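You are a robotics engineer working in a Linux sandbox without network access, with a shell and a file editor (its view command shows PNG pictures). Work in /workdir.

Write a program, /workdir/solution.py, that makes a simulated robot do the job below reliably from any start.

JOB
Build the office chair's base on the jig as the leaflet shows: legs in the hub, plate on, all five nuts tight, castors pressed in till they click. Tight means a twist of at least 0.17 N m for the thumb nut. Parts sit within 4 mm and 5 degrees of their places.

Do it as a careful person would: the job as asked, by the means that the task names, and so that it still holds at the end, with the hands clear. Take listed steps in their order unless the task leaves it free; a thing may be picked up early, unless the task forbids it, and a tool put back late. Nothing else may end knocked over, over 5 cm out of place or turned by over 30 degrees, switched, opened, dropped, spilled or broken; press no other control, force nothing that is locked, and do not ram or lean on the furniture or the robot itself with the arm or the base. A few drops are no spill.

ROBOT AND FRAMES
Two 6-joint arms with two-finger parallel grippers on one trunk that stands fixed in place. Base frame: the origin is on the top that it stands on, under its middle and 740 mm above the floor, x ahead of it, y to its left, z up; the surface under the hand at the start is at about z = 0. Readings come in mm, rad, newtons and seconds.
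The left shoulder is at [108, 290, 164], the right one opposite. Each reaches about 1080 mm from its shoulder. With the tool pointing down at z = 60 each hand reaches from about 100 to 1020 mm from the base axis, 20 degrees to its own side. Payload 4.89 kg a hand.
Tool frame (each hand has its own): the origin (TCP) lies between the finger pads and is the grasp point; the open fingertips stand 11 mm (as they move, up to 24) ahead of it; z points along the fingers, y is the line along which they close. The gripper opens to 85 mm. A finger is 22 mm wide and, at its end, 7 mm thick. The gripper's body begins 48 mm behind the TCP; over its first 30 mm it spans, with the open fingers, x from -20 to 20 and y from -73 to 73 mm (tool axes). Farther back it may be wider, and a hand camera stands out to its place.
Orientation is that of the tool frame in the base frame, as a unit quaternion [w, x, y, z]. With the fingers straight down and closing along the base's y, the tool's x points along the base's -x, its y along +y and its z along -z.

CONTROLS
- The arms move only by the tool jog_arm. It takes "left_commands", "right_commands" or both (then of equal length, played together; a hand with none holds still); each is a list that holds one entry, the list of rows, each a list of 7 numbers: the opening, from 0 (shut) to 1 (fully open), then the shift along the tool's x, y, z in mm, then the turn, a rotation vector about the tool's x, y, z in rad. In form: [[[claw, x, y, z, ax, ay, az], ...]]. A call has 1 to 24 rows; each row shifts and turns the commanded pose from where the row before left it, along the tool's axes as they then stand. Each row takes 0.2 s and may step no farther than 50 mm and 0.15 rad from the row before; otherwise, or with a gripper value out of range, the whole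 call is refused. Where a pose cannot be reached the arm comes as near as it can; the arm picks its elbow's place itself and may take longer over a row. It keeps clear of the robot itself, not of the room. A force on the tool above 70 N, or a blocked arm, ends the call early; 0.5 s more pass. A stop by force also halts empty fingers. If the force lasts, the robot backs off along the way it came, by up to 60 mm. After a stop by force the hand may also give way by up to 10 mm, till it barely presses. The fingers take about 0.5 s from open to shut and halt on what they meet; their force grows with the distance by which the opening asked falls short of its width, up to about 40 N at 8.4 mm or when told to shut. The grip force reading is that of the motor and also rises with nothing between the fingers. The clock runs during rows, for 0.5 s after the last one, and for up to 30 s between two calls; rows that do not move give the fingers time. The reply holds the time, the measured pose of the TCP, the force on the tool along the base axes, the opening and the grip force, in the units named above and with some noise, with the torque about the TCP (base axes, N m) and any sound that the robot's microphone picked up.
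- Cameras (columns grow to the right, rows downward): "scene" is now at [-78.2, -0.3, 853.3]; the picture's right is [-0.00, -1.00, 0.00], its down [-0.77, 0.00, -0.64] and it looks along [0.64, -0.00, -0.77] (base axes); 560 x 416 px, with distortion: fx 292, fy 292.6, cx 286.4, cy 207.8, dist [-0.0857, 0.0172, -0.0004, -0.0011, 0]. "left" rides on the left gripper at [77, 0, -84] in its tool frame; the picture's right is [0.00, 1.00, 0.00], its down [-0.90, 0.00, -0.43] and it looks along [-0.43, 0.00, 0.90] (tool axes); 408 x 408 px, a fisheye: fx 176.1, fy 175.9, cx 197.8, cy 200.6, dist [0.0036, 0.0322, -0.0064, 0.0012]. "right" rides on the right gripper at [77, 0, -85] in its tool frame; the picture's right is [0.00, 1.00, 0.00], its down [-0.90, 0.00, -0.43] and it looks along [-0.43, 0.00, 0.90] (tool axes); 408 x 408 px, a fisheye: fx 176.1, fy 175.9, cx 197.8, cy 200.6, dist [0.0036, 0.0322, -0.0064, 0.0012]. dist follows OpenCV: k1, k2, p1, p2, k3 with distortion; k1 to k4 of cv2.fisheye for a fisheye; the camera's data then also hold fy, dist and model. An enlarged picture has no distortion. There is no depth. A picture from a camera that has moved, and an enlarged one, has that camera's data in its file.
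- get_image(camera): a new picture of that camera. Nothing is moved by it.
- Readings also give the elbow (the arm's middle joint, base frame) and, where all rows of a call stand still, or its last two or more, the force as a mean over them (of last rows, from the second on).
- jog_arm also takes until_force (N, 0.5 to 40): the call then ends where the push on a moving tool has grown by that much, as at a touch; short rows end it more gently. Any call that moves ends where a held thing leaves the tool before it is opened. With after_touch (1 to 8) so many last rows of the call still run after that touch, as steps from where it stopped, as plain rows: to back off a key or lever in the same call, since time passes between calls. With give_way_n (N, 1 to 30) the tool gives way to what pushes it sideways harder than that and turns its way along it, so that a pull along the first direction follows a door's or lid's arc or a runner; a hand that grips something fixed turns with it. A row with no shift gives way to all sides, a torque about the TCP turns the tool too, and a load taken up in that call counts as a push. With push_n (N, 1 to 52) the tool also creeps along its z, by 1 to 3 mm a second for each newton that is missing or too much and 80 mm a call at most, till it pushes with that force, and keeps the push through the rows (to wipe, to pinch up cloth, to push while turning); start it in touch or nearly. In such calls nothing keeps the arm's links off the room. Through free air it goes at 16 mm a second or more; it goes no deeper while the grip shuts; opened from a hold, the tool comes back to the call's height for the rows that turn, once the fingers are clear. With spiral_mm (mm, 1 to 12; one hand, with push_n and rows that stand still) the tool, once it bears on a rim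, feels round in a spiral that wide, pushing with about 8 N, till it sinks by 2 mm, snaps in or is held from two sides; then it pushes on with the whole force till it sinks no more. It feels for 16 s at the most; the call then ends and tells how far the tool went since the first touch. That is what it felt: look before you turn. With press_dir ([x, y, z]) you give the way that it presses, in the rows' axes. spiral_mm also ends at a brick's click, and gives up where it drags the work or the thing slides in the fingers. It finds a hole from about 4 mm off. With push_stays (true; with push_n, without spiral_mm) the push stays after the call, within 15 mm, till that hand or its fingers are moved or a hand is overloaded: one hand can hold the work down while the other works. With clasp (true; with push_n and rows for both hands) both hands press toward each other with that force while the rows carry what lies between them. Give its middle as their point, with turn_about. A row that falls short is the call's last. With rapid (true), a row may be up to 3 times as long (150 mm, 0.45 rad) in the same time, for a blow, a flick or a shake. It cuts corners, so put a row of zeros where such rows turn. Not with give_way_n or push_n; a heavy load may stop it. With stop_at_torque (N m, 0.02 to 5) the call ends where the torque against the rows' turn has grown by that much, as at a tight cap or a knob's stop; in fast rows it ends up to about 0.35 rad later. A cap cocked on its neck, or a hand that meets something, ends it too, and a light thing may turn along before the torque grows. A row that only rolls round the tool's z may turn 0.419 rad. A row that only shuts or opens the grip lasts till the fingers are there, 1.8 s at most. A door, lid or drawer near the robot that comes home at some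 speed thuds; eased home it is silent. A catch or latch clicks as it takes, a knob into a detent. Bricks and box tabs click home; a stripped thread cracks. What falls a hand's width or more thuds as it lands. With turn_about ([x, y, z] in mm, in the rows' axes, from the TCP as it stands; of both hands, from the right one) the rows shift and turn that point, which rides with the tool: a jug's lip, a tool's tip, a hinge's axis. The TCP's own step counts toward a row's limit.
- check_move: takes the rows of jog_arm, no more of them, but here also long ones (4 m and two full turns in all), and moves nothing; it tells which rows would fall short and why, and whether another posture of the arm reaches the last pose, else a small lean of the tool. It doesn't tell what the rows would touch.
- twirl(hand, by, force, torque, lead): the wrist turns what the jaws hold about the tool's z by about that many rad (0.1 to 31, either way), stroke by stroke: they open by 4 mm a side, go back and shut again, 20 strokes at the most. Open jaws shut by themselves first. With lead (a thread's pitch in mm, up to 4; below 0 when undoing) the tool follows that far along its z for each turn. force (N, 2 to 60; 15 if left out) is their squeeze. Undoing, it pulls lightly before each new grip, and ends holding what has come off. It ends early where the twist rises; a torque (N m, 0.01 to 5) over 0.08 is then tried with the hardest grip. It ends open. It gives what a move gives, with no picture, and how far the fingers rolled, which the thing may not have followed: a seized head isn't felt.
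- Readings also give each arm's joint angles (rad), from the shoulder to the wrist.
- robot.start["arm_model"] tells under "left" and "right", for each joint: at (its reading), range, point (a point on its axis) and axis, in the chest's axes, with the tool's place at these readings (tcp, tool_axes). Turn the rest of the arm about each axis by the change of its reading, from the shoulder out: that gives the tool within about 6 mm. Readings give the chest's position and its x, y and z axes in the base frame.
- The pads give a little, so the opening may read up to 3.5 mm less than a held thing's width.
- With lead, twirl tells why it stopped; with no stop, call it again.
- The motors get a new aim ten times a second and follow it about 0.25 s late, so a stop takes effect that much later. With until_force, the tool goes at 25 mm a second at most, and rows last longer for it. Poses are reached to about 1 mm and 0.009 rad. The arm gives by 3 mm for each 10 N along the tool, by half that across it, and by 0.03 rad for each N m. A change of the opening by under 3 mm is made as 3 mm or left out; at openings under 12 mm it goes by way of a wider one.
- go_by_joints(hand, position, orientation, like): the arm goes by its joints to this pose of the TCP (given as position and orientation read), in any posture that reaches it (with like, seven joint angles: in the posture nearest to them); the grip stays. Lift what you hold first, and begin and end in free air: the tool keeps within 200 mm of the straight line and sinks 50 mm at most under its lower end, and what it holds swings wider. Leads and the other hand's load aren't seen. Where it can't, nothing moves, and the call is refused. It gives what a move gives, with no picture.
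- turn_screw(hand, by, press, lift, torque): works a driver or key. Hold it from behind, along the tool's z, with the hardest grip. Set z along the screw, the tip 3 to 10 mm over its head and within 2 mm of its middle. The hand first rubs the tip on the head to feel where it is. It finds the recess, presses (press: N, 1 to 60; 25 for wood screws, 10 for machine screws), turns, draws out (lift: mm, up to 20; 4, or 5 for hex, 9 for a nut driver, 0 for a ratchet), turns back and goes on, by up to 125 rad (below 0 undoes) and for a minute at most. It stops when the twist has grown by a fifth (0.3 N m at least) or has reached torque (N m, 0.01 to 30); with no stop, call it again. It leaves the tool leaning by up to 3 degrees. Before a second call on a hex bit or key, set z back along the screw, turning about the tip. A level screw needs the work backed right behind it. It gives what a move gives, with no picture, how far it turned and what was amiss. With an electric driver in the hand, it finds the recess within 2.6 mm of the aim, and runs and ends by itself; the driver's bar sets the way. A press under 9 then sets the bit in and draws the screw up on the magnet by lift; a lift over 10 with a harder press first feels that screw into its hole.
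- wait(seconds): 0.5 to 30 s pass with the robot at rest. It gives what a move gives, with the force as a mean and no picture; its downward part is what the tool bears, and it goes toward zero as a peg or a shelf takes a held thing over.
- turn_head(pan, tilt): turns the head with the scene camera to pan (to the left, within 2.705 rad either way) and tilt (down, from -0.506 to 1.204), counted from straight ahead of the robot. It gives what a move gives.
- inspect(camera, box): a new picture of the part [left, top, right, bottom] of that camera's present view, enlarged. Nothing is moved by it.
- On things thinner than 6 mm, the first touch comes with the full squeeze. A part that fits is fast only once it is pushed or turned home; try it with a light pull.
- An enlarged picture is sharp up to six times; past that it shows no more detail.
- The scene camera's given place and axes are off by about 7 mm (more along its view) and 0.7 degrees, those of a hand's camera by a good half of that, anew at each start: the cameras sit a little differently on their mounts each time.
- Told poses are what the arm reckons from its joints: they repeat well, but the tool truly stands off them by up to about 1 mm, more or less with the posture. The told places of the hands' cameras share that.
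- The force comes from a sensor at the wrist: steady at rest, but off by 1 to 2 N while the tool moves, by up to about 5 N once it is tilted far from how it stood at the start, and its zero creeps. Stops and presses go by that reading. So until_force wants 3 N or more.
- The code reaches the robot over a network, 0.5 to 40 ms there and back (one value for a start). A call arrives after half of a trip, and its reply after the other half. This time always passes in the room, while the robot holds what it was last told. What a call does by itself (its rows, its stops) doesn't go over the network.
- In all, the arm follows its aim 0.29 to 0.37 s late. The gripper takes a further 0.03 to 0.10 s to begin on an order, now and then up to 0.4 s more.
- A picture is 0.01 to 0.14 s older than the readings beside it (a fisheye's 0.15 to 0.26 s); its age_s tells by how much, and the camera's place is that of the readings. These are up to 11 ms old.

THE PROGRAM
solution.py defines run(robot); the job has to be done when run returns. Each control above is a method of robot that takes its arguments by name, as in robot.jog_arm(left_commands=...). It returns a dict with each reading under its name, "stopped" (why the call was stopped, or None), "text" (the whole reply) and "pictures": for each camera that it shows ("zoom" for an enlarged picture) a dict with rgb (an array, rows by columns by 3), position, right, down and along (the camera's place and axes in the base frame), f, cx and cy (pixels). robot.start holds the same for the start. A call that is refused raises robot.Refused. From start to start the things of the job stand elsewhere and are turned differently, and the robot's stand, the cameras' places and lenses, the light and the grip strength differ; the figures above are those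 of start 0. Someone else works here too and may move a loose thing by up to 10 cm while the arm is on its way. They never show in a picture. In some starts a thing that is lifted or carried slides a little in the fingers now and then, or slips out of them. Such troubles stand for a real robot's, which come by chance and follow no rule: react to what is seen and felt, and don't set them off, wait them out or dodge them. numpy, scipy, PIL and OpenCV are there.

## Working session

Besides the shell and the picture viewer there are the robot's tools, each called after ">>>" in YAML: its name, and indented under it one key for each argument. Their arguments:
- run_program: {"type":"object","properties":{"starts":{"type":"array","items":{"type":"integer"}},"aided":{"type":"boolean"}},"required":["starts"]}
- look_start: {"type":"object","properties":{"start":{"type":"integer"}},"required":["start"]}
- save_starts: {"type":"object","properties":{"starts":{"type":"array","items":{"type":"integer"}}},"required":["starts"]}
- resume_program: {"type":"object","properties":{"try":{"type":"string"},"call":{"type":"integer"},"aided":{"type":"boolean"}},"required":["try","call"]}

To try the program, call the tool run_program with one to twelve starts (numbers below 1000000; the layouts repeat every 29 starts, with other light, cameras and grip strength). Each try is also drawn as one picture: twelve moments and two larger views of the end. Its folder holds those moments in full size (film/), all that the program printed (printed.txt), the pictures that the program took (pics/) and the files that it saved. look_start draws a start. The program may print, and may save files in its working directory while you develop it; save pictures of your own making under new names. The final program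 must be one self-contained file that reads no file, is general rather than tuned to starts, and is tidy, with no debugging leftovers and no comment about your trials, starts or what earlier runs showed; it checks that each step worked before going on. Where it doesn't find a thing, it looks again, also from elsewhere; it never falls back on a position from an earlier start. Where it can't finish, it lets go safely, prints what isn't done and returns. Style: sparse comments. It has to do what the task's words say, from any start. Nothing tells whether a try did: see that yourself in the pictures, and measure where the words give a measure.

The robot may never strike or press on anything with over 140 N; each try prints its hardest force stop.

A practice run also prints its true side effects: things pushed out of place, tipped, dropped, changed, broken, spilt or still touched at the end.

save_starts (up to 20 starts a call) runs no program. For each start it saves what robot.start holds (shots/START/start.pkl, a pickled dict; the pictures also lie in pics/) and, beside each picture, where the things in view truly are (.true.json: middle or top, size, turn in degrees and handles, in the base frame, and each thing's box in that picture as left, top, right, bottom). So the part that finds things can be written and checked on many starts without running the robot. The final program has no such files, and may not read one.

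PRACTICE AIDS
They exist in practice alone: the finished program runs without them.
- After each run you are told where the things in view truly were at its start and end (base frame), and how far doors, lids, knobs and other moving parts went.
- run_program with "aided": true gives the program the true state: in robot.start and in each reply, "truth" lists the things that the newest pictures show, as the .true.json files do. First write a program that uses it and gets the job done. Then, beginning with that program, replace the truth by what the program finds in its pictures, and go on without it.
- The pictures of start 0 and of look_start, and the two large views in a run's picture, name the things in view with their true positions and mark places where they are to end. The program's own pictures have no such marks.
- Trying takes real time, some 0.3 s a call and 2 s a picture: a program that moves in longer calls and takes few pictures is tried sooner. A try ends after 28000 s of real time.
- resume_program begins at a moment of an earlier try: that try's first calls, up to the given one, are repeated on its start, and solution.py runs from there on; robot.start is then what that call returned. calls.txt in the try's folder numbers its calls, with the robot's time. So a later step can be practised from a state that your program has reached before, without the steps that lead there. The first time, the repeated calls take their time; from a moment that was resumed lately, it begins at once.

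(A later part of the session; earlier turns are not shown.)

```bash
cd /workdir/dev; cat src/f_bench.py
```

```text
# ---------------------------------------------------------------- finding things

def resting(shape, up):
    """The pose in which a shape lies on the plane z = 0 with this side up, its centre over the origin."""
    pose = frame((0, 0, 0), Rotation.align_vectors([[0, 0, 1]], [up])[0].as_matrix())
    x, y, _ = carry(pose, shape.centre)
    return shift(-x, -y, -carry(pose, shape.corners)[:, 2].min()) @ pose


def about(point, *turns):
    return [shift(*point) @ pose @ shift(*np.negative(point)) for pose in itertools.chain(*turns)]


@dataclass(eq=False)
class Kind:
    """How a kind of part is looked for. It may lie with any of ups on top, and is laid down with the first steady ones."""
    name: str
    shape: Shape
    count: int
    colour: str
    area: float
    bridge: int
    ups: list
    steady: int
    headings: range
    lookalikes: list
    span: float
    step: float
    distance: float


LEGS = Kind("leg", LEG, count=5, colour="dark", area=3500, bridge=4, span=48, step=6, distance=260,
            ups=[(-0.168, 0, 0.986), (1, 0, 0), (-0.04, 1, 0), (-0.04, -1, 0), (0.1, 0, -1)], steady=5, headings=range(0, 360, 4),
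            lookalikes=[shift(x) for x in range(-36, 37, 3)])
PLATES = Kind("clamp plate", PLATE, count=1, colour="brass", area=3500, bridge=4, span=40, step=4, distance=220,
              ups=[(0, 0, 1)], steady=1, headings=range(0, 72, 6), lookalikes=[turn("z", angle) for angle in range(-36, 36)])
NUTS = Kind("thumb nut", NUT, count=5, colour="red", area=120, bridge=1, span=12, step=1.5, distance=170,
            ups=[(0, 0, 1), (0, 0, -1), (1, 0, 0), (0.87, 0, 0.49)], steady=3, headings=range(0, 360, 15),
            lookalikes=[turn("z", angle) for angle in range(-20, 25, 5)])
CASTORS = Kind("castor", CASTOR, count=5, colour="dark", area=900, bridge=7, span=28, step=4, distance=200,
               ups=[(0, 1, 0), (0, -1, 0), *circle((0, 0, 0), "y", 1, np.arange(0, 360, 30))[1]], steady=2, headings=range(0, 360, 15),
               lookalikes=about(AXLE, (turn("y", angle) @ turn("z", flip) for angle in range(0, 360, 4) for flip in (0, 180))))
KINDS = {kind.shape: kind for kind in (LEGS, PLATES, NUTS, CASTORS)}
TABLE = np.array([(-470, 290), (-620, 645)])
CELL = 2.5
SURE, CERTAIN = 0.48, 0.78


class Bench:
    """The robot's latest readings, and where everything is."""

    def __init__(self, robot):
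        self.robot, self.reading, self.clicked = robot, robot.start, False
        self.lenses = robot.start["pictures"]
        self.arms = self.left, self.right = Arm(self, "left"), Arm(self, "right")
        self.room, self.jig, self.hub, self.leaflet = (Thing(shape, np.eye(4)) for shape in (ROOM, JIG, HUB, LEAFLET))
        self.things = [self.room, self.jig, self.hub, self.leaflet, Thing(MAST, np.eye(4))]

    def call(self, control, **arguments):
        try:
            reply = getattr(self.robot, control)(**arguments)
        except self.robot.Refused as refusal:
            raise Trouble(f"{control} was refused: {refusal}") from refusal
        self.reading = {**self.reading, **reply}
        for sound in re.findall("snap|click|pop", str(reply.get("heard"))):
            self.clicked = sound != "pop"
        return reply

    def body(self):
        return np.vstack([arm.body() for arm in self.arms])

    def nearer_arm(self, point):
        return self.left if point[1] > 0 else self.right

    def loose(self, kind=None):
        return [thing for thing in self.things if thing.loose and (kind is None or thing.shape is kind.shape)]

    def missing(self, kind):
        return kind.count - sum(thing.shape is kind.shape for thing in self.things)

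    def around(self, thing=None):
        """What may hide the thing."""
        return [other for other in self.things if other is not thing and other.shape not in (ROOM, MAST)]

    def set_hub(self, pose):
        self.hub.pose = shift(*pose[:2, 3], HUB_TOP) @ turn("z", heading(pose))
        self.jig.pose = self.room.pose = self.hub.pose @ shift(z=-HUB_TOP)

    def find_jig(self):
        pictures = [Picture(data, np.eye(4), self.body()) for data in self.lenses.values()]
        for _ in range(3):
            guesses = search(JIG, [shift(690) @ turn("z", angle) for angle in range(-32, 33, 8)], pictures, 240, 12, count=6)
            guesses = [fit(JIG, pose, pictures, (20, 20, 0.1, 0.1, 0.1, 8), (20, 12, 8)).pose @ shift(z=HUB_TOP) for pose in guesses]
            found = [fit(HUB, pose, [picture], (15, 15, 0.1, 0.1, 0.1, 3), (16, 10, 6)) for pose in guesses for picture in pictures]
            pose, share, _ = likeliest(found)
            if share > 0.55:
                self.set_hub(pose)
                self.leaflet.pose = self.jig.pose @ shift(-260)
                return self.find_leaflet(pictures)
            pictures = [Picture(self.call("inspect", camera="scene", box=[110, 60, 450, 320])["pictures"]["zoom"], np.eye(4), self.body())]
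            pictures += [arm.picture() for arm in self.arms]
        raise Trouble("the jig was not found")

    def find_leaflet(self, pictures):
        expected = shift(*self.leaflet.pose[:2, 3]) @ turn("z", heading(self.leaflet.pose))
        poses = search(LEAFLET, [expected @ turn("z", angle) for angle in range(-24, 25, 3)], pictures, 200, 10)
        self.leaflet.pose = likeliest(fit(LEAFLET, pose, pictures, (10, 10, 0.1, 0.1, 0.1, 2), (14, 10, 7)) for pose in (poses[0], expected)).pose

    def calibrate(self, arm):
        """Finds how the hand's camera sits on its mount, from views of the hub from all round."""
        top, pictures = self.hub.pose[:3, 3], []
        views = [(0, 0, roll, aside) for roll, aside in ((0, 0), (100, 50), (170, -40), (-100, 50), (0, -70), (0, 70))]
        views += [(side, 30, 0, 0) for side in (90, 180, 270)]
        poses = []
        for side, tilt, roll, aside in views:
            options = np.array([shift(*top) @ turn("z", side) @ turn("y", tilt + more) @ turn("z", roll - side) @ DOWN @ shift(-77, aside, -back)
                                for more in (0, -15, 15) for back in (135, 180, 230)])
            poses += list(options[arm.clearance(options, 85, self.things) > 8][:1])
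        if len(poses) < 4:
            raise Trouble(f"the {arm.side} camera cannot be brought over the hub")
        arm.claw, arm.mount, tops = 1.0, np.eye(4), []
        for pose in sorted(poses, key=lambda pose: arm.solve(pose[None])[0][0, 5]):
            arm.travel(pose)
            picture = arm.picture(self.hub.pose[:3, 3], 100)
            guess = search(HUB, [self.hub.pose @ turn("z", angle) for angle in (-6, -3, 0, 3, 6)], [picture], 30, 3)[0]
            seen = fit(HUB, guess, [picture], (5, 5, 4, 0.1, 0.1, 3)).pose
            if not pictures:
                self.set_hub(seen)
            pictures.append(picture)
            tops.append(carry(inv(picture.told), seen[:3, 3]))

        def misses(numbers):
            seen = [carry(picture.told @ twist(numbers[:6]), top) for picture, top in zip(pictures, tops)]
            return np.r_[np.ravel(seen - np.r_[numbers[6:], HUB_TOP]), numbers[:3] / 4, np.degrees(numbers[3:6]) / 0.5]

        numbers = least_squares(misses, np.r_[np.zeros(6), top[:2]], loss="soft_l1").x
        for picture in pictures:
            picture.mount = twist(numbers[:6])
        pose = frame((*numbers[6:], HUB_TOP), self.hub.pose[:3, :3])
        pose, share, _ = fit(HUB, pose, pictures, (8, 8, 0.3, 0.05, 0.05, 2), (4, 2.5, 1.5, 0.8, 0.8),
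                             pivot=pose, mount_slack=(4, 4, 4, 0.5, 0.5, 0.5))
        if share < 0.6:
            raise Trouble(f"the {arm.side} camera does not show the hub clearly")
        arm.mount = pictures[0].mount
        self.set_hub(pose)

    def ground(self, points):
        """The height of what is fixed under each point."""
        heights = np.arange(0.0, 100)
        columns = np.c_[np.repeat(points[:, :2], len(heights), axis=0), np.tile(heights, len(points)), np.zeros(len(heights) * len(points))]
        inside = gap(columns, [thing for thing in self.things if not thing.loose and thing.shape is not LEAFLET], 1.0) <= 0
        return (inside.reshape(len(points), -1) * heights).max(1)

    def possible(self, shape, pose, scenery):
        """Whether a part has room to be there."""
        inside = gap(placed(pose, shape.skin()), [self.room, *(thing for thing in scenery if not thing.loose)], 1.0) < -5
        return inside.mean() < 0.2 and gap(np.r_[carry(pose, shape.centre), 0][None], scenery)[0] > 2

    def recognise(self, kind, point, pictures, scenery):
        """The best fit of this kind of part near a point, in any way that it can lie."""
        grounds = self.ground(np.vstack([point, circle(point, "z", 0.7 * kind.shape.radius, np.arange(0, 360, 60))[0]]))
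        rests = [resting(kind.shape, up) for up in kind.ups]
        poses = [shift(*point[:2], height) @ turn("z", angle) @ rest for height in np.unique(6 * np.round(grounds / 6))
                 for rest in rests for angle in kind.headings]
        slack = (5, 5, 5, 5, 5, 10) if len(pictures) > 1 else (5, 5, 0.04 * kind.shape.radius, 4, 4, 10)
        found = [fit(kind.shape, pose, pictures, slack, kind.step * np.array([1.5, 1, 0.5, 0.25]), scenery)
                 for pose in search(kind.shape, poses, pictures, kind.span, kind.step, scenery, count=6)]
        best = likeliest(found).pose
        found += [fit(kind.shape, pose, pictures, slack, (2.5, 1.5, 1), scenery)
                  for pose in search(kind.shape, best @ np.array(kind.lookalikes), pictures, 1.5, 1.5, scenery)]
        return likeliest([each for each in found if self.possible(kind.shape, each.pose, scenery)] + [Fit(best, 0.0, -np.inf)])

    def patches(self, picture):
        """A map of the table from one picture: its cells' places, which are in view, and their colours."""
        cells = box(*(np.arange(*ends, CELL) for ends in TABLE), [18]).reshape(len(np.arange(*TABLE[0], CELL)), -1, 3)
        cells = carry(self.jig.pose, cells)
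        seen = unit(picture.eye - cells)[..., 2] > 0.55
        seen[seen] = picture.shows(cells[seen], [self.leaflet], skin=-12)
        seen = cv2.erode(seen.astype(np.uint8), np.ones((9, 9))) > 0
        image = sample(picture.smooth(1)[0], picture.project(cells)) ** 2 + 0.01
        bare = seen & (norm(cells[..., :2] - self.hub.pose[:2, 3], axis=2) > 270)
        red, green, blue = np.moveaxis(image / np.median(image[bare if bare.sum() > 500 else ...].reshape(-1, 3), axis=0), -1, 0)
        light = cv2.morphologyEx(np.float32(blue * seen), cv2.MORPH_CLOSE, cv2.getStructuringElement(cv2.MORPH_ELLIPSE, (29, 29)))
        colours = {"red": red > 1.55 * green, "brass": (green > 1.5 * blue) & (red < 1.5 * green) & (green < 1.15),
                   "dark": (green < 0.66 * light.clip(1)) & (red < 1.25 * green) & (blue > 0.75 * green)}
        return cells, seen, {kind: seen & (cv2.morphologyEx((colours[kind.colour] & seen).astype(np.uint8), cv2.MORPH_CLOSE,
                                                            np.ones((kind.bridge,) * 2)) > 0) for kind in KINDS.values()}

    def survey(self, arm):
        """Brings the loose things up to date with what the hand's camera sees from where it is."""
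        picture = arm.picture()
        cells, seen, colours = self.patches(picture)

        def tint(thing):
            """How much of the thing's outline has its colour; nan where little of it shows."""
            near = seen & (norm(cells - thing.centre, axis=2) < 2 * thing.shape.radius)
            near[near] = thing.hides(cells[near], picture.eye, 1.5)
            near[near] = picture.shows(cells[near], self.around(thing))
            return colours[KINDS[thing.shape]][near].mean() if near.sum() * CELL ** 2 > KINDS[thing.shape].area else np.nan

        for thing in self.loose():
            if thing is not arm.load and tint(thing) < 0.5:
                if fit(thing.shape, thing.pose, [picture], (2, 2, 1, 1, 1, 2), (4, 3), self.around(thing)).share < SURE:
                    self.things.remove(thing)
        self.check_sockets(arm, picture)
        for kind in KINDS.values():
            tried = []
            while self.missing(kind) and len(tried) < 6:
                point = self.blob(kind, picture, cells, colours[kind], tried)
                if point is None:
                    break
                pose, share, _ = self.recognise(kind, point, [arm.picture(point, kind.shape.radius + kind.span)], self.around())
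                thing = Thing(kind.shape, pose, loose=True)
                if share > CERTAIN or share > SURE and tint(thing) > 0.5:
                    self.things.append(thing)
                else:
                    tried.append(point)

    def check_sockets(self, arm, picture):
        """Looks for missing castors in the sockets, where colour does not tell them from the legs."""
        for socket in [thing.pose @ SOCKET for thing in self.things if thing.shape is LEG and not thing.loose]:
            point, scenery = carry(socket, (0, 0, 25)), self.around()
            if self.missing(CASTORS) and picture.shows(point[None], scenery)[0]:
                pictures = [arm.picture(point, 65)]
                poses = [socket @ shift(z=z) @ turn("z", angle) for z in (3, 9) for angle in CASTORS.headings]
                pose, share, _ = likeliest(fit(CASTOR, pose, pictures, (2, 2, 2, 2, 2, 8), (4, 2.5, 1.5), scenery)
                                           for pose in search(CASTOR, poses, pictures, 3, 3, scenery))
                if share > 0.65:
                    self.things.append(Thing(CASTOR, pose, loose=True))

    def blob(self, kind, picture, cells, mask, tried):
        """The middle of a patch of this kind's colour that nothing known accounts for."""
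        mask = mask.copy()
        for thing in self.around():
            if thing.shape is HUB or thing.shape in KINDS and KINDS[thing.shape].colour == kind.colour:
                mask[mask] = ~thing.hides(cells[mask], picture.eye, -6)
        for point in tried:
            mask &= norm(cells - point, axis=2) > 0.8 * kind.span
        mask = cv2.morphologyEx(mask.astype(np.uint8), cv2.MORPH_OPEN, np.ones((3, 3) if kind is NUTS else (5, 5)))
        count, labels, stats, _ = cv2.connectedComponentsWithStats(mask)
        if count == 1 or stats[1:, cv2.CC_STAT_AREA].max() * CELL ** 2 < kind.area:
            return None
        patch = cells[labels == 1 + np.argmax(stats[1:, cv2.CC_STAT_AREA])]
        point = patch[np.argmax(norm(patch - patch.mean(0), axis=1))]
        for reach in (1.8, 1.1, 0.9):
            point = patch[norm(patch - point, axis=1) < reach * kind.shape.radius].mean(0)
        return point
```

```bash
cd /workdir/dev; sed -n 1,330p src/h_job.py
```

```text
# ---------------------------------------------------------------- handling

# entry: the height over its seat at which a part first meets it; play: the height from which it may be let go;
# focus, radius: what to look at while it is held; twins: turns of it that look nearly alike
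Joint = namedtuple("Joint", "entry play focus radius twins", defaults=[[np.eye(4)]])
JOINTS = {LEG: Joint(39, 3.5, (60, 0, -15), 85), PLATE: Joint(10, 3.5, (0, 0, -5), 90), CASTOR: Joint(22, 10, (8, 0, 10), 68),
          NUT: Joint(2, 5, (0, 0, 0), 50, [turn("z", angle) for angle in (0, -15, 15)])}
THREAD = 5.3
TORQUE = 0.26
PULL = 7.0
SEARCH = [(0, 0)] * 2 + [(radius, angle) for radius in (2.5, 4.5) for angle in range(0, 360, 60)]


def name(thing):
    return KINDS[thing.shape].name if thing.shape in KINDS else "leaflet"


def seated(shape, pose, goal):
    step, play = untwist(inv(goal) @ pose), JOINTS[shape].play
    return norm(step[:2]) < play and -7 < step[2] < play and np.degrees(norm(step[3:])) < 5 + 200 / shape.radius


class Hands:
    """Looks at, takes, fits and lets go of single things."""

    def __init__(self, robot):
        self.bench = Bench(robot)

    def look_at(self, point, distance):
        """Surveys the bench around a point with whichever camera gets there."""
        nearer = self.bench.nearer_arm(point)
        for arm in (nearer, nearer.other):
            if arm.regard(point, distance):
                return self.bench.survey(arm)

    def study(self, arm, thing):
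        """Measures a loose thing from two sides; tells whether it is still there."""
        bench, kind = self.bench, KINDS[thing.shape]
        arm = next((arm for arm in (arm, arm.other) if arm.regard(thing.centre, kind.distance)), None)
        if arm is None:
            raise Trouble(f"no camera can be brought to the {kind.name}")
        bench.survey(arm)
        if thing not in bench.things:
            return False
        pictures = [arm.picture(thing.centre, thing.shape.radius + 12)]
        if arm.regard(thing.centre, kind.distance, 30, unlike=pictures[0].eye):
            pictures.append(arm.picture(thing.centre, thing.shape.radius + 12))
        scenery = bench.around(thing)
        thing.pose, share, _ = likeliest([fit(thing.shape, thing.pose, pictures, (5, 5, 3, 5, 5, 10), scenery=scenery),
                                          bench.recognise(kind, thing.centre, pictures, scenery)])
        if share < SURE:
            bench.things.remove(thing)
        elif thing.shape is CASTOR:
            self.stand_up(thing)
        return share >= SURE

    def stand_up(self, castor):
        """A castor whose axle is where a socket would hold it stands upright in that socket."""
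        for fifth in FIFTHS:
            socket = self.bench.hub.pose @ fifth @ SOCKET
            pose = socket @ turn("z", heading(inv(socket) @ castor.pose))
            offset = carry(castor.pose, AXLE) - carry(pose, AXLE)
            if norm(offset) < 10 and lean(castor.pose) < 20:
                castor.pose = shift(*offset) @ pose

    def glance(self, arm, thing, slack=(1.5, 1.5, 0.1, 0.3, 0.3, 1)):
        """Measures the thing in one picture, with this slack across and along the line of sight; tells whether it is there."""
        picture, scenery = arm.picture(thing.centre, thing.shape.radius + 12), self.bench.around(thing)
        sight = frame(thing.centre, Rotation.align_vectors([unit(thing.centre - picture.eye)], [[0, 0, 1]])[0].as_matrix())
        found = fit(thing.shape, thing.pose, [picture], slack, (3, 1.5, 0.8), scenery, sight)
        if found.share < 0.6:
            found = likeliest([found] + [fit(thing.shape, thing.pose @ twin, [picture], np.maximum(slack, (4, 4, 1, 2, 2, 5)),
                                             (7, 5, 3, 1.5, 0.8), scenery, sight) for twin in JOINTS[thing.shape].twins])
        if found.share >= SURE:
            thing.pose = found.pose
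        return found.share >= SURE

    def approach(self, arm, thing, grasp):
        """Brings the open fingers round the thing, after a last look at where it is."""
        arm.claw, tool = (grasp.width + PLAY) / 85, thing.pose @ grasp.pose
        arm.travel(tool @ shift(z=-BACK))
        if thing.shape in KINDS and not self.glance(arm, thing):
            raise Trouble(f"the {name(thing)} is no longer where it was")
        if arm.line(frame((thing.pose @ grasp.pose)[:3, 3], tool[:3, :3]), stride=5, rest=1, until_force=8):
            arm.back_off()
            raise Trouble(f"the fingers met something by the {name(thing)}")

    def take(self, arm, thing, grasp):
        self.approach(arm, thing, grasp)
        arm.grip(0)
        arm.load, arm.hold, arm.grasp = thing, inv(grasp.pose), grasp
        if thing.shape in KINDS and abs(arm.width - grasp.width) > 5:
            arm.let_go()
            raise Trouble(f"the fingers did not close well on the {name(thing)}")

    def lift(self, arm):
        """Raises the load, after drawing it out from under whatever overhangs it."""
        things, load = without(self.bench.things, arm.load), placed(arm.hold, arm.load.shape.skin())
        start = shift(z=3) @ arm.aim
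        asides = [turn("z", angle) @ shift(way) @ turn("z", -angle) for way in (15, 30, 50) for angle in range(0, 360, 30)]
        ways = [[*between(start, aside @ start, np.linspace(0, 1, 6)), *(shift(z=z) @ aside @ start for z in np.linspace(7, BACK - 3, 6))]
                for aside in [np.eye(4), *asides]]
        way = next((way for way in ways if arm.clearance(np.array(way), arm.width, things, load, most=5.0).min() > -2), ways[0])
        if (way is not ways[0] and arm.jog(way[:6], until_force=14) or arm.line(way[-1], stride=5, until_force=14)) and arm.holding:
            thing = arm.let_go()
            raise Trouble(f"the {name(thing)} is caught")
        arm.check_load()

    def measure_hold(self, arm):
        """Finds how the part sits in the fingers, where it may have slid; gives the picture."""
        arm.check_load()
        thing, joint, tool = arm.load, JOINTS[arm.load.shape], arm.pose
        if thing.shape is CASTOR and arm.width < arm.grasp.width - 1.7:
            raise Trouble("the castor has rolled between the fingers")
        picture = arm.picture(carry(tool @ arm.hold, joint.focus), joint.radius)
        pads = tool @ shift(z=fingertip(arm.width) - 12)

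        def fitted(pose, slack):
            return likeliest(fit(thing.shape, pose @ twin, [picture], (1.5, 0.8, *slack), (3, 1.5, 0.8), pivot=pads) for twin in joint.twins)

        found = fitted(tool @ arm.hold, (0.5, 1, 0.3, 5) if thing.shape is NUT else (1.5, 1, thing.shape.radius / 50, 1.5))
        if found.share < 0.65:
            slid = [pads @ shift(x, 0, z) @ turn("y", angle) @ inv(pads) @ tool @ arm.hold
                    for x, z, angle in itertools.product(range(-18, 19, 3), range(-9, 25, 3), range(-24, 25, 4))]
            slid = likeliest(fitted(pose, (1.5, 3, 4, 3)) for pose in search(thing.shape, slid, [picture], 0, 2.5))
            found = slid if slid.share > found.share + 0.12 else found
        if found.share < 0.4:
            raise Trouble(f"the {name(thing)} does not show clearly in the fingers")
        spun = heading(inv(tool @ arm.hold) @ found.pose) if thing.shape is NUT else 0
        thing.pose = found.pose @ turn("z", -spun)
        arm.hold = inv(tool) @ thing.pose
        return picture

    def hover(self, arm, place, height):
        """Holds the part over the place; gives the place as the hand's camera sees it."""
        for _ in range(3):
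            before = arm.hold
            arm.travel(shift(z=height) @ place.pose @ inv(arm.hold))
            picture = self.measure_hold(arm)
            if np.max(np.divide(apart(before, arm.hold), (5, 6))) < 1:
                break
            grasp = Grasp(inv(arm.hold), arm.width, 0)
            if awkwardness(arm, [place.pose], [grasp], without(self.bench.things, arm.load)).min() == np.inf:
                raise Trouble(f"the {name(arm.load)} has slid too far in the fingers")
        base = place.base
        if base is None:
            return place.pose
        scenery = [thing for thing in self.bench.around() if thing.shape is not base.shape]
        pose, _, evidence = fit(base.shape, base.pose, [picture], (1.5, 1.5, 0.1, 0.05, 0.05, 0.3), (3, 1.5, 0.8), scenery,
                                shift(*carry(place.pose, JOINTS[arm.load.shape].focus)))
        return pose @ inv(base.pose) @ place.pose if evidence > 15 else place.pose

    def set_down(self, arm, place):
        goal = self.hover(arm, place, 30) @ inv(arm.hold)
        arm.line(shift(z=-8) @ goal, stride=3, until_force=4)

    def insert(self, arm, place):
        """Lowers the held part into its seat and feels for the way in where it bears on the rim."""
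        entry, play, *_ = JOINTS[arm.load.shape]

        def height():
            arm.check_load()
            return (inv(goal) @ arm.pose @ arm.hold)[2, 3]

        for _ in range(3):
            goal = self.hover(arm, place, entry + 16)
            arm.line(shift(z=entry + 5) @ goal @ inv(arm.hold), rest=1)
            arm.line(shift(z=-3) @ goal @ inv(arm.hold), stride=2.5, until_force=5)
            if height() > play:
                arm.press(10, spiral_mm=4)
                self.measure_hold(arm)
            if height() <= play:
                return
            arm.line(shift(z=entry + 16 - height()) @ arm.aim, stride=5)
        raise Trouble(f"the {name(arm.load)} does not go into its seat")

    def carry_to(self, arm, thing, grasp, place):
        self.take(arm, thing, grasp)
        self.bench.clicked = False
        if not (thing.shape is CASTOR and self.swivel(arm, place)):
            self.lift(arm)
            if place.base is None:
                self.set_down(arm, place)
            elif thing.shape is NUT:
                self.start_thread(arm, place)
            else:
                self.insert(arm, place)
        arm.let_go()
        if self.bench.clicked and thing.shape is CASTOR and place.base is not None:
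            thing.loose = False
            raise Trouble("the castor has clicked in early")

    def swivel(self, arm, place):
        """Turns the held castor to the place, if it stands in that socket already and the hand has room."""
        pose, things = arm.aim @ arm.hold, without(self.bench.things, arm.load)
        angle = heading(inv(pose) @ place.pose)
        for whole in (angle, angle - 360 * np.sign(angle)) * bool(seated(CASTOR, pose @ turn("z", angle), place.pose)):
            turns = about(pose[:3, 3], (turn("z", part) for part in np.linspace(0, whole, int(abs(whole) / 7) + 2)))
            poses = np.array(turns) @ arm.aim
            if abs(np.diff(arm.solve(poses)[0], axis=0)).max() < 0.4 and arm.clearance(poses, arm.width, things).min() > 1:
                arm.jog(poses[1:], rest=1, give_way_n=4)
                return True
        return False

    def holds_fast(self, arm, free):
        """Tries the part that the hand presses on with a light pull; free is what the hand weighed before."""
        arm.line(shift(z=PULL) @ arm.aim, stride=1.5)
        fast = arm.weigh() < free - 2.5
        if fast:
            arm.line(shift(z=-PULL / 2) @ arm.aim, rest=1)
        return fast

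    def start_thread(self, arm, place):
        """Turns the held nut back and forth under a light push, here and round about, until the thread has caught."""
        things = without(self.bench.things, arm.load)
        for radius, angle in SEARCH:
            goal = self.hover(arm, place, 18)
            arm.line(shift(*carry(turn("z", angle), (radius, 0, 6))) @ goal @ inv(arm.hold))
            free = arm.weigh()
            arm.line(shift(z=-10) @ arm.aim, stride=1, until_force=3)
            nut = arm.aim @ arm.hold
            for pace in (6, 4, 2):
                poses = np.array([nut @ turn("z", pace * k) @ inv(arm.hold) for k in (1, 2, 1, 0, -1, -2, -3)])
                if arm.clearance(np.vstack([poses, poses[-1:] @ shift(z=-BACK / 2)]), arm.width + PLAY, things).min() > 0:
                    break
            arm.press(6, poses)
            arm.check_load()
            if self.holds_fast(arm, free):
                return
            arm.line(shift(z=12) @ arm.aim)
        raise Trouble("the thumb nut does not catch the thread")

    def press_home(self, arm):
        """Presses the held castor ever harder, until it has clicked or the fingers slip; tells whether it is fast."""
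        bench, top, free = self.bench, arm.pose[2, 3], arm.weigh()
        for force in range(16, 53, 4):
            arm.press(force)
            if bench.clicked or arm.pose[2, 3] < top - 15:
                break
        arm.press(2)
        return bench.clicked or self.holds_fast(arm, free)

    def twirl(self, arm, angle):
        """Turns the nut between the fingers until it resists or has made this angle; gives why it stopped."""
        rolled, stopped = 0.0, None
        while not stopped and rolled < abs(angle) - 1:
            reply = self.bench.call("twirl", hand=arm.side, by=float(np.sign(angle) * min(31, abs(angle) - rolled)),
                                    lead=float(np.sign(angle)), torque=TORQUE if angle > 0 else 2 * TORQUE)
            rolled, stopped = rolled + max(abs(reply.get("fingers rolled", 0)), 1), reply["stopped"]
        arm.aim = arm.pose
        arm.grip(24 + PLAY)
        arm.back_off()
        return stopped or ""

    def tighten(self, nut, seat):
        """Runs the nut down its stud to the torque, and sees that it has come down on the plate."""
        bench = self.bench
        nut.pose = seat @ shift(z=np.clip((inv(seat) @ nut.pose)[2, 3], 0, THREAD)) @ turn("z", heading(inv(seat) @ nut.pose))
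        grasps = [grasp for grasp in GRASPS[NUT] if lean(grasp.pose) > 179 and grasp.cost < 1]
        costs = [awkwardness(arm, [nut.pose], grasps, without(bench.things, nut))[0]
                 + norm(arm.solve(nut.pose @ np.array([grasp.pose for grasp in grasps]))[0] - arm.joints, axis=1) / 4
                 for arm in bench.arms]
        k, g = np.unravel_index(np.argmin(costs), np.shape(costs))
        if costs[k][g] == np.inf:
            raise Trouble("no hand gets straight over the thumb nut")
        arm = bench.arms[k]
        self.approach(arm, nut, grasps[g])
        above = nut.pose @ grasps[g].pose @ shift(z=-BACK)
        stopped = self.twirl(arm, 2 * np.pi * (THREAD + 2.5))
        arm.travel(above)
        picture = arm.picture(nut.centre, NUT.radius + 10)
        nut.pose, share, _ = likeliest([fit(NUT, nut.pose @ shift(z=-drop) @ turn("z", angle), [picture], (0.3, 0.3, 2, 0.5, 0.5, 8),
                                            (2, 1.2, 0.8), bench.around(nut)) for drop in (0, 2.5, 5) for angle in (0, 15, 30)])
        if "torque" not in stopped or share < SURE:
            raise Trouble("the thumb nut did not come tight")
        if (inv(seat) @ nut.pose)[2, 3] > THREAD / 2:
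            self.approach(arm, nut, min(grasps, key=lambda grasp: apart(nut.pose @ grasp.pose, above)[1]))
            self.twirl(arm, -2 * np.pi * (THREAD / 2 + 1))
            raise Trouble("the thumb nut stuck above the plate")

    def measure_leaflet(self):
        bench, pictures = self.bench, []
        for arm, y in ((bench.right, -80), (bench.left, 80)):
            if arm.regard(carry(bench.leaflet.pose, (50, y, 0)), 520):
                pictures.append(arm.picture())
        if pictures:
            bench.find_leaflet(pictures)

    def leaflet_move(self, goal):
        bench = self.bench
        stops = [Place(pose) for pose in between(bench.leaflet.pose, goal, (0.3, 0.5, 0.7))]
        return plan(bench.arms, bench.things, [bench.leaflet], [Place(goal)], stops, Counter())

    def slide_leaflet(self, goal):
        for _ in range(4):
            cost, leaflet, arm, grasp, place = self.leaflet_move(goal)
            if cost == np.inf:
                raise Trouble("the leaflet is out of reach")
            self.take(arm, leaflet, grasp)
            for pose in (shift(z=4) @ leaflet.pose, shift(z=4) @ place.pose, place.pose):
                if arm.line(pose @ grasp.pose, stride=5, until_force=8):
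                    break
            arm.let_go()
            self.measure_leaflet()
            if apart(leaflet.pose, goal)[0] < 15:
                return
        raise Trouble("the leaflet did not slide to where it should")


# ---------------------------------------------------------------- the job

SWIVEL_COST = 40.0
ATTEMPTS = 12


class Job(Hands):
    def __init__(self, robot):
        super().__init__(robot)
        self.dislikes, self.move, self.leaflet_home = Counter(), None, None
        self.steps = [("finding the jig", self.get_bearings)]
        self.steps += [(f"leg {n}", self.fit_leg, FIFTHS[k]) for n, k in enumerate((1, 2, 0, 3, 4), 1)]
        self.steps += [("clamp plate", self.fit_plate)]
        self.steps += [(f"thumb nut {n}", self.fit_nut, FIFTHS[k]) for n, k in enumerate((0, 2, 4, 1, 3), 1)]
        self.steps += [(f"castor {n}", self.fit_castor, FIFTHS[k]) for n, k in enumerate((0, 4, 1, 3, 2), 1)]

    def get_bearings(self):
        bench = self.bench
        bench.find_jig()
```

```bash
cd /workdir/dev; sed -n 330,600p src/h_job.py; cat src/g_grasps.py
```

```text
        bench.find_jig()
        self.measure_leaflet()
        for arm in bench.arms:
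            bench.calibrate(arm)
        self.measure_leaflet()
        self.leaflet_home = bench.leaflet.pose
        for x, y in ((-30, -400), (-20, 170), (-200, 380), (100, 400)):
            self.look_at(carry(bench.jig.pose, (x, y, 0)), 380)
        self.look_for(KINDS.values(), carry(bench.jig.pose, (0, -400 if bench.missing(LEGS) else 400, 0)))

    def look_for(self, kinds, point):
        """Goes over the table, outward from a point, until no part of these kinds is missing."""
        bench = self.bench
        spots = sorted(carry(bench.jig.pose, box((-330, -90, 150), range(-480, 481, 240), [0])), key=lambda spot: norm(spot - point))
        while spots and any(bench.missing(kind) for kind in kinds):
            self.look_at(spots.pop(0), 280)

    def fit_leg(self, fifth):
        self.mount(LEGS, [Place(self.bench.hub.pose @ fifth, self.bench.hub)]).loose = False

    def fit_plate(self):
        self.mount(PLATES, [Place(self.bench.hub.pose @ fifth, self.bench.hub) for fifth in FIFTHS]).loose = False

    def fit_nut(self, fifth):
        hub = self.bench.hub.pose
        seat = hub @ fifth @ STUD @ shift(z=3)
        nut = self.mount(NUTS, [Place(seat @ shift(z=THREAD) @ turn("z", angle), Thing(PLATE, hub)) for angle in range(0, 360, 15)])
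        self.tighten(nut, seat)
        nut.loose = False

    def fit_castor(self, fifth):
        """The wheels trail outward as the leaflet draws them, unless no arm can set them so."""
        bench, leg = self.bench, Thing(LEG, self.bench.hub.pose @ fifth)
        if any(thing.shape is CASTOR and not thing.loose and apart(thing.pose, leg.pose @ SOCKET)[0] < 30 for thing in bench.things):
            return
        castor = self.mount(CASTORS, [Place(leg.pose @ SOCKET @ turn("z", angle), leg, SWIVEL_COST * (angle != 0))
                                      for angle in range(0, 360, 30)])
        # A grip on the wheels' flat faces squares the castor up, and it presses hardest.
        others = Counter({(arm, grasp): 10 for arm in bench.arms for grasp in GRASPS[CASTOR] if grasp.width != FLATS})
        seat = Place(castor.pose)
        self.move = cost, _, arm, grasp, _ = plan(bench.arms, bench.things, [castor], [seat], [], self.dislikes + others)
        if cost == np.inf:
            raise Trouble("no hand gets at the castor to press it")
        # Pinched aslant by one wheel, it turns a little under the push; the hand leads by as much.
        lead = -14 * grasp.pose[1, 2] * grasp.pose[0, 1] * grasp.pose[2, 1]
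        self.take(arm, castor, Grasp(turn("z", lead) @ grasp.pose, grasp.width, grasp.cost))
        clicked = self.press_home(arm)
        arm.let_go()
        castor.pose, castor.loose, bench.clicked = seat.pose, not clicked, False
        if not clicked:
            self.dislikes += others
            raise Trouble("the castor did not click")

    def mount(self, kind, goals):
        """Brings a part of this kind to one of the goals, by as many moves as that takes."""
        for _ in range(10):
            move = self.next_move(kind, goals)
            if move is None:
                continue
            _, thing, arm, grasp, place = self.move = move
            final = any(place is goal for goal in goals)
            if not (final and seated(kind.shape, thing.pose, place.pose)):
                self.carry_to(arm, thing, grasp, place)
                if not final:
                    continue
                seen = self.glance(arm, thing, (3, 3, 1.5, 1.5, 1.5, 20 if kind is NUTS else 3))
                place = min(goals, key=lambda goal: apart(goal.pose, thing.pose)[1])
                if not (seen and seated(kind.shape, thing.pose, place.pose)):
                    raise Trouble(f"the {kind.name} does not lie in its seat")
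            thing.pose = shift(*(thing.centre - carry(place.pose, thing.shape.centre))) @ place.pose
            return thing
        raise Trouble(f"no {kind.name} could be brought to its seat")

    def next_move(self, kind, goals):
        """A move of a freshly measured part; None where the bench had to be changed or seen anew first."""
        bench, future = self.bench, Thing(kind.shape, goals[0].pose)
        hindering = [thing for thing in bench.loose() if self.crowds(thing, future)]
        hindering += [thing for thing in bench.loose() if thing not in hindering and self.shuts_in(thing, future)]
        parts = [thing for thing in hindering if thing.shape is kind.shape][:1] or bench.loose(kind)
        if not parts:
            self.look_for([kind], goals[0].pose[:3, 3])
            if not bench.loose(kind):
                raise Trouble(f"a {kind.name} is missing")
            return None
        for thing in hindering:
            if thing not in parts:
                return self.put_aside(thing)
        move = self.best_move(bench.things, parts, goals)
        if move.cost > 2.5 * REGRASP_COST and self.make_room(move, parts, goals):
            return None
        if move.cost == np.inf:
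            for thing in parts:
                self.study(bench.nearer_arm(thing.centre), thing)
            raise Trouble(f"there is no way to take a {kind.name} to its seat")
        if not self.study(move.arm, move.thing):
            return None
        there = [goal for goal in goals if seated(kind.shape, move.thing.pose, goal.pose) and goal.cost < move.cost + 1]
        move = self.best_move(bench.things, [move.thing], there or goals)
        return move if move.cost < np.inf else None

    def best_move(self, things, parts, goals):
        move = plan(self.bench.arms, things, parts, goals, [], self.dislikes)
        if move.cost < REGRASP_COST + 2:
            return move
        stops = self.open_places(parts[0], parts[0].centre, on_board=parts[0].shape is NUT) + self.free_seats(parts, goals[0])
        return plan(self.bench.arms, things, parts, goals, stops, self.dislikes)

    def crowds(self, thing, other):
        """Whether the thing is in the other's way or under it."""
        return min(gap(placed(shift(z=z) @ thing.pose, thing.shape.skin()), [other]).min() for z in (0, 15, 30, 45)) < 6

    def shuts_in(self, thing, other):
        """Whether the thing would be much harder to take with the other beside it."""
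        if gap(placed(thing.pose, thing.shape.skin()), [other], 130).min() > 120:
            return False
        grasps, fixed = GRASPS[thing.shape], [each for each in self.bench.things if not each.loose]
        now, later = (min(np.min(awkwardness(arm, [thing.pose], grasps, things) + [grasp.cost for grasp in grasps])
                          for arm in self.bench.arms) for things in (fixed, [*fixed, other]))
        return later > max(now + 3, 6)

    def open_places(self, thing, near, at_need=None, on_board=False):
        """Ways to lay the thing steadily, or at need with this side up, on the open table or on the board between the legs."""
        bench, radius = self.bench, thing.shape.radius
        things = bench.around(thing) + [Thing(LEG, bench.hub.pose @ fifth) for fifth in FIFTHS]
        points = carry(bench.jig.pose, box(np.arange(radius - 195, 265 - radius, 25), np.arange(radius - 560, 610 - radius, 25), [0]))
        room = np.min([gap(np.c_[points + (0, 0, z), 0 * points[:, 0]], things, radius + 70) for z in (6, 40, 75)], axis=0) - radius
        spots = []
        for spacing, k in itertools.product((180, 45), np.argsort(norm(points - near, axis=1) / 15 - room)):
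            if len(spots) < 3 and room[k] > 10 and all(norm(points[k] - spot) > spacing for spot in spots):
                spots.append(points[k])
        for fifth in FIFTHS * on_board:
            point = carry(bench.jig.pose @ fifth, (-170, 0, 12))
            if all(norm(other.centre - point) > other.shape.radius + radius + 20 for other in without(bench.loose(), thing)):
                spots.append(point)
        kind = KINDS[thing.shape]
        rests = [resting(thing.shape, up) for up in kind.ups[:kind.steady]]
        rests = [(rest, (carry(rest, thing.shape.centre)[2] / 60) ** 2) for rest in rests]
        if at_need is not None:
            rests.append((resting(thing.shape, at_need), 8))
        return [Place(shift(*spot) @ turn("z", angle) @ rest, cost=0.3 * rank + cost)
                for rank, spot in enumerate(spots) for rest, cost in rests for angle in range(0, 360, 30 if kind is LEGS else 60)]

    def free_seats(self, parts, goal):
        """Seats in which a leg or a castor can be taken anew; in the goal's own socket a castor has only to be swivelled."""
        bench, shape = self.bench, parts[0].shape
        others = [thing for thing in bench.things if thing.shape in KINDS and [thing] != parts]
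        legs = [Thing(LEG, bench.hub.pose @ fifth) for fifth in FIFTHS]
        if shape is LEG:
            return [Place(leg.pose, bench.hub, 2.0) for leg in legs
                    if not any(self.crowds(thing, leg) if thing.loose else norm(thing.centre - leg.centre) < 30 for thing in others)]
        return [Place(leg.pose @ SOCKET @ turn("z", angle), leg, -2.0 if apart(leg.pose @ SOCKET, goal.pose)[0] < 30 else 2.0)
                for leg in legs for angle in range(0, 360, 30)
                if shape is CASTOR and all(apart(thing.pose, leg.pose @ SOCKET)[0] > 30 for thing in others)]

    def put_aside(self, thing):
        bench = self.bench
        if self.study(bench.nearer_arm(thing.centre), thing):
            places = self.open_places(thing, thing.centre, thing.pose[2, :3])
            move = plan(bench.arms, bench.things, [thing], places, [], self.dislikes) if places else None
            if move is None or move.cost == np.inf:
                raise Trouble(f"a {name(thing)} has to be moved but cannot be taken")
            self.move = move
            self.carry_to(move.arm, thing, move.grasp, move.place)

    def in_the_way(self, goal):
        """The things that the leaflet would run into if it were slid to the goal."""
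        leaflet = self.bench.leaflet
        swept = placed(between(leaflet.pose, goal, np.linspace(0, 1, 12)), np.c_[LEAFLET.edges[:, :3], 0 * LEAFLET.edges[:, 0]])
        return [thing for thing in self.bench.around(leaflet)
                if gap(swept.reshape(-1, 4), [thing]).min() < min(5, gap(swept[0], [thing]).min() - 1)]

    def move_leaflet(self, goal):
        for thing in self.in_the_way(goal):
            if thing in self.bench.loose():
                self.put_aside(thing)
        self.slide_leaflet(goal)

    def make_room(self, move, parts, goals):
        """Slides the leaflet aside or moves a neighbour away where that makes the job much easier."""
        bench = self.bench
        others = without(bench.things, bench.leaflet)
        least, best, best_pose = self.best_move(others, parts, goals).cost, move.cost - REGRASP_COST, None
        for x, y in sorted(itertools.product((0, -25), range(-200, 201, 40)), key=lambda step: abs(step[1]) - 9 * step[0]):
            if best < least + 2 or least == np.inf or x and best_pose is not None:
                break
            pose = shift(*bench.jig.pose[:3, :2] @ (x, y)) @ self.leaflet_home
            met = self.in_the_way(pose)
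            if all(thing.loose for thing in met) and self.leaflet_move(pose).cost < np.inf:
                cost = self.best_move([*others, Thing(LEAFLET, pose)], parts, goals).cost + 3 * len(met)
                if cost < best - 1:
                    best, best_pose = cost, pose
        if best_pose is not None:
            self.move_leaflet(best_pose)
            return True
        if move.cost == np.inf:
            points = np.array([goals[0].pose[:3, 3], *(part.centre for part in parts)])
            neighbours = [thing for thing in bench.loose() if thing not in parts]
            for thing in sorted(neighbours, key=lambda thing: norm(points - thing.centre, axis=1).min())[:4]:
                if self.best_move(without(bench.things, thing), parts, goals).cost < np.inf:
                    self.put_aside(thing)
                    return True
        return False

    def lay_down(self, arm):
        """Lays what the hand holds on an open place, or lowers it where it is if it gets to none."""
        places = self.open_places(arm.load, carry(arm.mirror, (650, -400, 0)), -arm.hold[2, :3])
        costs = awkwardness(arm, [place.pose for place in places], [Grasp(inv(arm.hold), arm.width, 0)],
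                            without(self.bench.things, arm.load))[:, 0] + [place.cost for place in places]
        with contextlib.suppress(Trouble):
            if costs.min() < np.inf:
                arm.line(shift(z=25) @ arm.aim, stride=5, until_force=14)
                arm.travel(shift(z=35) @ places[np.argmin(costs)].pose @ inv(arm.hold))
        if arm.holding:
            arm.line(shift(z=-arm.aim[2, 3]) @ arm.aim, stride=3, until_force=4)
            arm.let_go()

    def recover(self):
        """Empties the hands and looks again at where the trouble was."""
        bench, move, self.move = self.bench, self.move, None
        for arm in bench.arms:
            if arm.load is not None and not arm.load.loose:
                arm.let_go()
            elif arm.holding:
                self.lay_down(arm)
            if arm.load is not None:
                bench.things.remove(arm.load)
                arm.load = None
        if move:
            self.dislikes[move.arm, move.grasp] += 2
            point = move.arm.pose[:3, 3] * (1, 1, 0)
            self.look_at(point, 300)
            self.look_for([kind for kind in KINDS.values() if kind.shape is move.thing.shape], point)

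    def attempt(self, label, action, *arguments):
        for _ in range(ATTEMPTS):
            try:
                self.recover()
                action(*arguments)
                self.dislikes, self.move = Counter(), None
                return True
            except (Trouble, ValueError, IndexError, cv2.error) as trouble:
                print(f"{label}: {trouble}")
        return False

    def tidy_up(self):
        bench = self.bench
        if self.leaflet_home is not None and apart(bench.leaflet.pose, self.leaflet_home)[0] > 15:
            self.move_leaflet(self.leaflet_home)
        for arm in bench.arms:
            arm.claw = 1.0
            arm.make_way()


def run(robot):
    job = Job(robot)
    steps = job.steps
    while steps and job.attempt(*steps[0]):
        steps.pop(0)
    if not job.attempt("tidying up", job.tidy_up):
        steps.append(("tidying up",))
    print("Not done: " + ", ".join(step[0] for step in steps) if steps else "The base is built.")


# ---------------------------------------------------------------- grasps and plans

REGRASP_COST = 6.0
FLATS = 48.0


@dataclass(eq=False)
class Grasp:
    pose: np.ndarray
    width: float
    cost: float


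def pinches(contact, width, reach, tilt, cost=0.0, turned_cost=0.0):
    """The two grasps, half a turn apart, that close along the y of contact with the fingertips reach beyond it."""
    pose = contact @ turn("y", tilt) @ shift(z=reach - fingertip(width))
    return [Grasp(pose, width, cost), Grasp(pose @ turn("z", 180), width, cost + turned_cost)]


def leg_grasps():
    for x, z, width, cost in ((112, -11, 47.3, 0), (135, -8, 45.4, 1), (158, -5, 43.4, 3)):
        for tilt in range(-50, 60, 10):
            yield from pinches(shift(x, 0, z) @ DOWN, width, 10, tilt, cost + abs(tilt) / 25, turned_cost=2)
    for (roll, width), tilt in itertools.product(((90, 37.5), (-90, 37.5), (180, 46.3)), (-55, -45, -30, 0, 30, 45)):
        yield from pinches(shift(124, 0, -14.3) @ turn("y", -6.9) @ turn("x", roll) @ DOWN, width, 10, tilt, 1)
    yield from pinches(shift(245, 0, 4) @ DOWN, 35.6, 12, 90, 1)


def plate_grasps():
    for angle, tilt in itertools.product(range(0, 180, 18), range(-48, 60, 12)):
        reach = (5.7 - 11 * np.sin(np.radians(abs(tilt)))) / np.cos(np.radians(tilt))
        yield from pinches(turn("z", angle) @ shift(z=10) @ DOWN, 55, reach, tilt, abs(tilt) / 12 + (tilt / 30) ** 4)


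def nut_grasps():
    for angle, tilt in itertools.product(np.arange(0, 180, 22.5), (0, -20, 20, -40, 40, -55, 55, -90, 90, 180)):
        cost = 0.5 * (tilt != 0) + 0.5 * (angle % 45 == 0)
        yield from pinches(turn("z", angle) @ shift(z=15) @ DOWN, 24, 8 if tilt == 0 else 3, tilt, cost)
    for angle, tilt in itertools.product(np.arange(0, 180, 22.5), (-125, 125)):
        yield from pinches(turn("z", angle) @ shift(z=6.6) @ DOWN, 24, 5.5, tilt, 1)
    for angle, aside in itertools.product(range(0, 180, 15), (-5, 5)):
        yield from pinches(turn("z", angle) @ shift(aside, 0, 15) @ DOWN, 24, 1, 0, 4)


def castor_grasps():
    for tilt in range(-180, 180, 15):
        yield from pinches(shift(12, 0, 35) @ DOWN, FLATS, 14, tilt, turned_cost=1)
        yield from pinches(shift(20, 0, 29) @ turn("z", 90) @ DOWN, 57, 12, tilt, 1)
        for slope in (35, 55, 80):
            yield from pinches(shift(*AXLE) @ turn("y", slope) @ shift(1.75) @ turn("z", 90) @ DOWN, 53.5, 12, tilt, 2.5)
    for tilt in (-55, -50):
        yield from pinches(shift(12, 0, 35) @ DOWN, FLATS, 14, tilt, turned_cost=1)
    for slope, tilt in itertools.product(range(0, 165, 15), (-90, 90)):
        yield from pinches(shift(*AXLE) @ turn("y", slope) @ shift(1.75) @ turn("z", 90) @ DOWN, 53.5, -8, tilt, 4)
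    for slope, side, tilt in itertools.product((-60, -45, -30, 90), (-1, 1), (0, 30, 55, 125, 150, 180)):
        yield from pinches(shift(*AXLE) @ turn("y", slope) @ shift(0, 21 * side) @ turn("z", 90) @ DOWN, 53.5, 4, side * tilt, 6)


def leaflet_grasps():
    for y, tilt in itertools.product(range(-160, 161, 40), (-30, 0, 30)):
        yield from pinches(shift(-152.5, y, 263) @ turn("y", -30.2) @ turn("z", 90) @ DOWN, 26, 25, tilt, abs(y) / 50 + abs(tilt) / 30)


def fitting(shape, grasps):
    """Those grasps in which the opened hand keeps clear of the part itself."""
    part = [Thing(shape, np.eye(4))]
    return [grasp for grasp in grasps if all(
        gap(placed(grasp.pose @ shift(z=-back), hand_balls(grasp.width + PLAY)), part).min() > 0.9 for back in (0, 12, 25))]


GRASPS = {shape: fitting(shape, grasps()) for shape, grasps in (
    (LEG, leg_grasps), (PLATE, plate_grasps), (NUT, nut_grasps), (CASTOR, castor_grasps), (LEAFLET, leaflet_grasps))}
Place = namedtuple("Place", "pose base cost", defaults=(None, 0.0))
Move = namedtuple("Move", "cost thing arm grasp place")


def without(things, unwanted):
    return [thing for thing in things if thing is not unwanted]


def awkwardness(arm, poses, grasps, things):
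    """For each pose of a part and each grasp, the cost of taking it from there or of putting it there."""
    tools = np.array(poses)[:, None] @ np.array([grasp.pose for grasp in grasps]).reshape(-1, 4, 4)
    slant = 180 - lean(tools)
    gaps = np.where(slant < 78, 8.0, -np.inf)
    widths = np.broadcast_to([grasp.width for grasp in grasps], gaps.shape)
    roll = np.zeros(gaps.shape)
    for back, up in ((0, 0), (BACK, 0), (0, BACK), (BACK / 2, 0), (0, BACK / 2)):
        for width in np.unique(widths):
            chosen = (widths == width) & (gaps > 0.5)
            if chosen.any():
                moved = shift(z=up) @ tools[chosen] @ shift(z=-back)
                gaps[chosen] = np.minimum(gaps[chosen], arm.clearance(moved, width + PLAY, things, most=8.0))
                roll[chosen] = np.maximum(roll[chosen], abs(arm.solve(moved)[0][:, 5]))
    return np.where((gaps > 0.5) & (roll < 2.96), (slant / 40) ** 2 + 10 / gaps.clip(0.5) - 1.25 + 8 * (roll - 2.55).clip(0), np.inf)


def plan(arms, things, parts, goals, stops, dislikes):
    """The first move of the cheapest way to get one of the parts to a goal; it may be taken anew at the stops."""
    grasps, places = GRASPS[parts[0].shape], goals + stops
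    own = np.array([[grasp.cost + dislikes[arm, grasp] for grasp in grasps] for arm in arms])
    take = own + [[awkwardness(arm, [part.pose], grasps, without(things, part))[0] for arm in arms] for part in parts]
    put = np.full((len(places), *own.shape), np.inf)
    for k, arm in enumerate(arms):
        useful = np.flatnonzero((take[:, k].min(0) < np.inf) | bool(stops and take.min() < np.inf))
        put[:, k, useful] = awkwardness(arm, [place.pose for place in places], [grasps[g] for g in useful],
                                        things if len(parts) > 1 else without(things, parts[0]))
    put += np.array([place.cost for place in places])[:, None, None]
    onward = np.r_[np.zeros(len(goals)), np.full(len(stops), np.inf)]
    for _ in range(3):
        in_hand = (put + onward[:, None, None]).min(0)
        onward[len(goals):] = (put[len(goals):] + own + in_hand).min((1, 2)) + REGRASP_COST
    costs = take[:, None] + put + onward[:, None, None]
    t, p, k, g = np.unravel_index(np.argmin(costs), costs.shape)
    return Move(costs[t, p, k, g], parts[t], arms[k], grasps[g], places[p])
```

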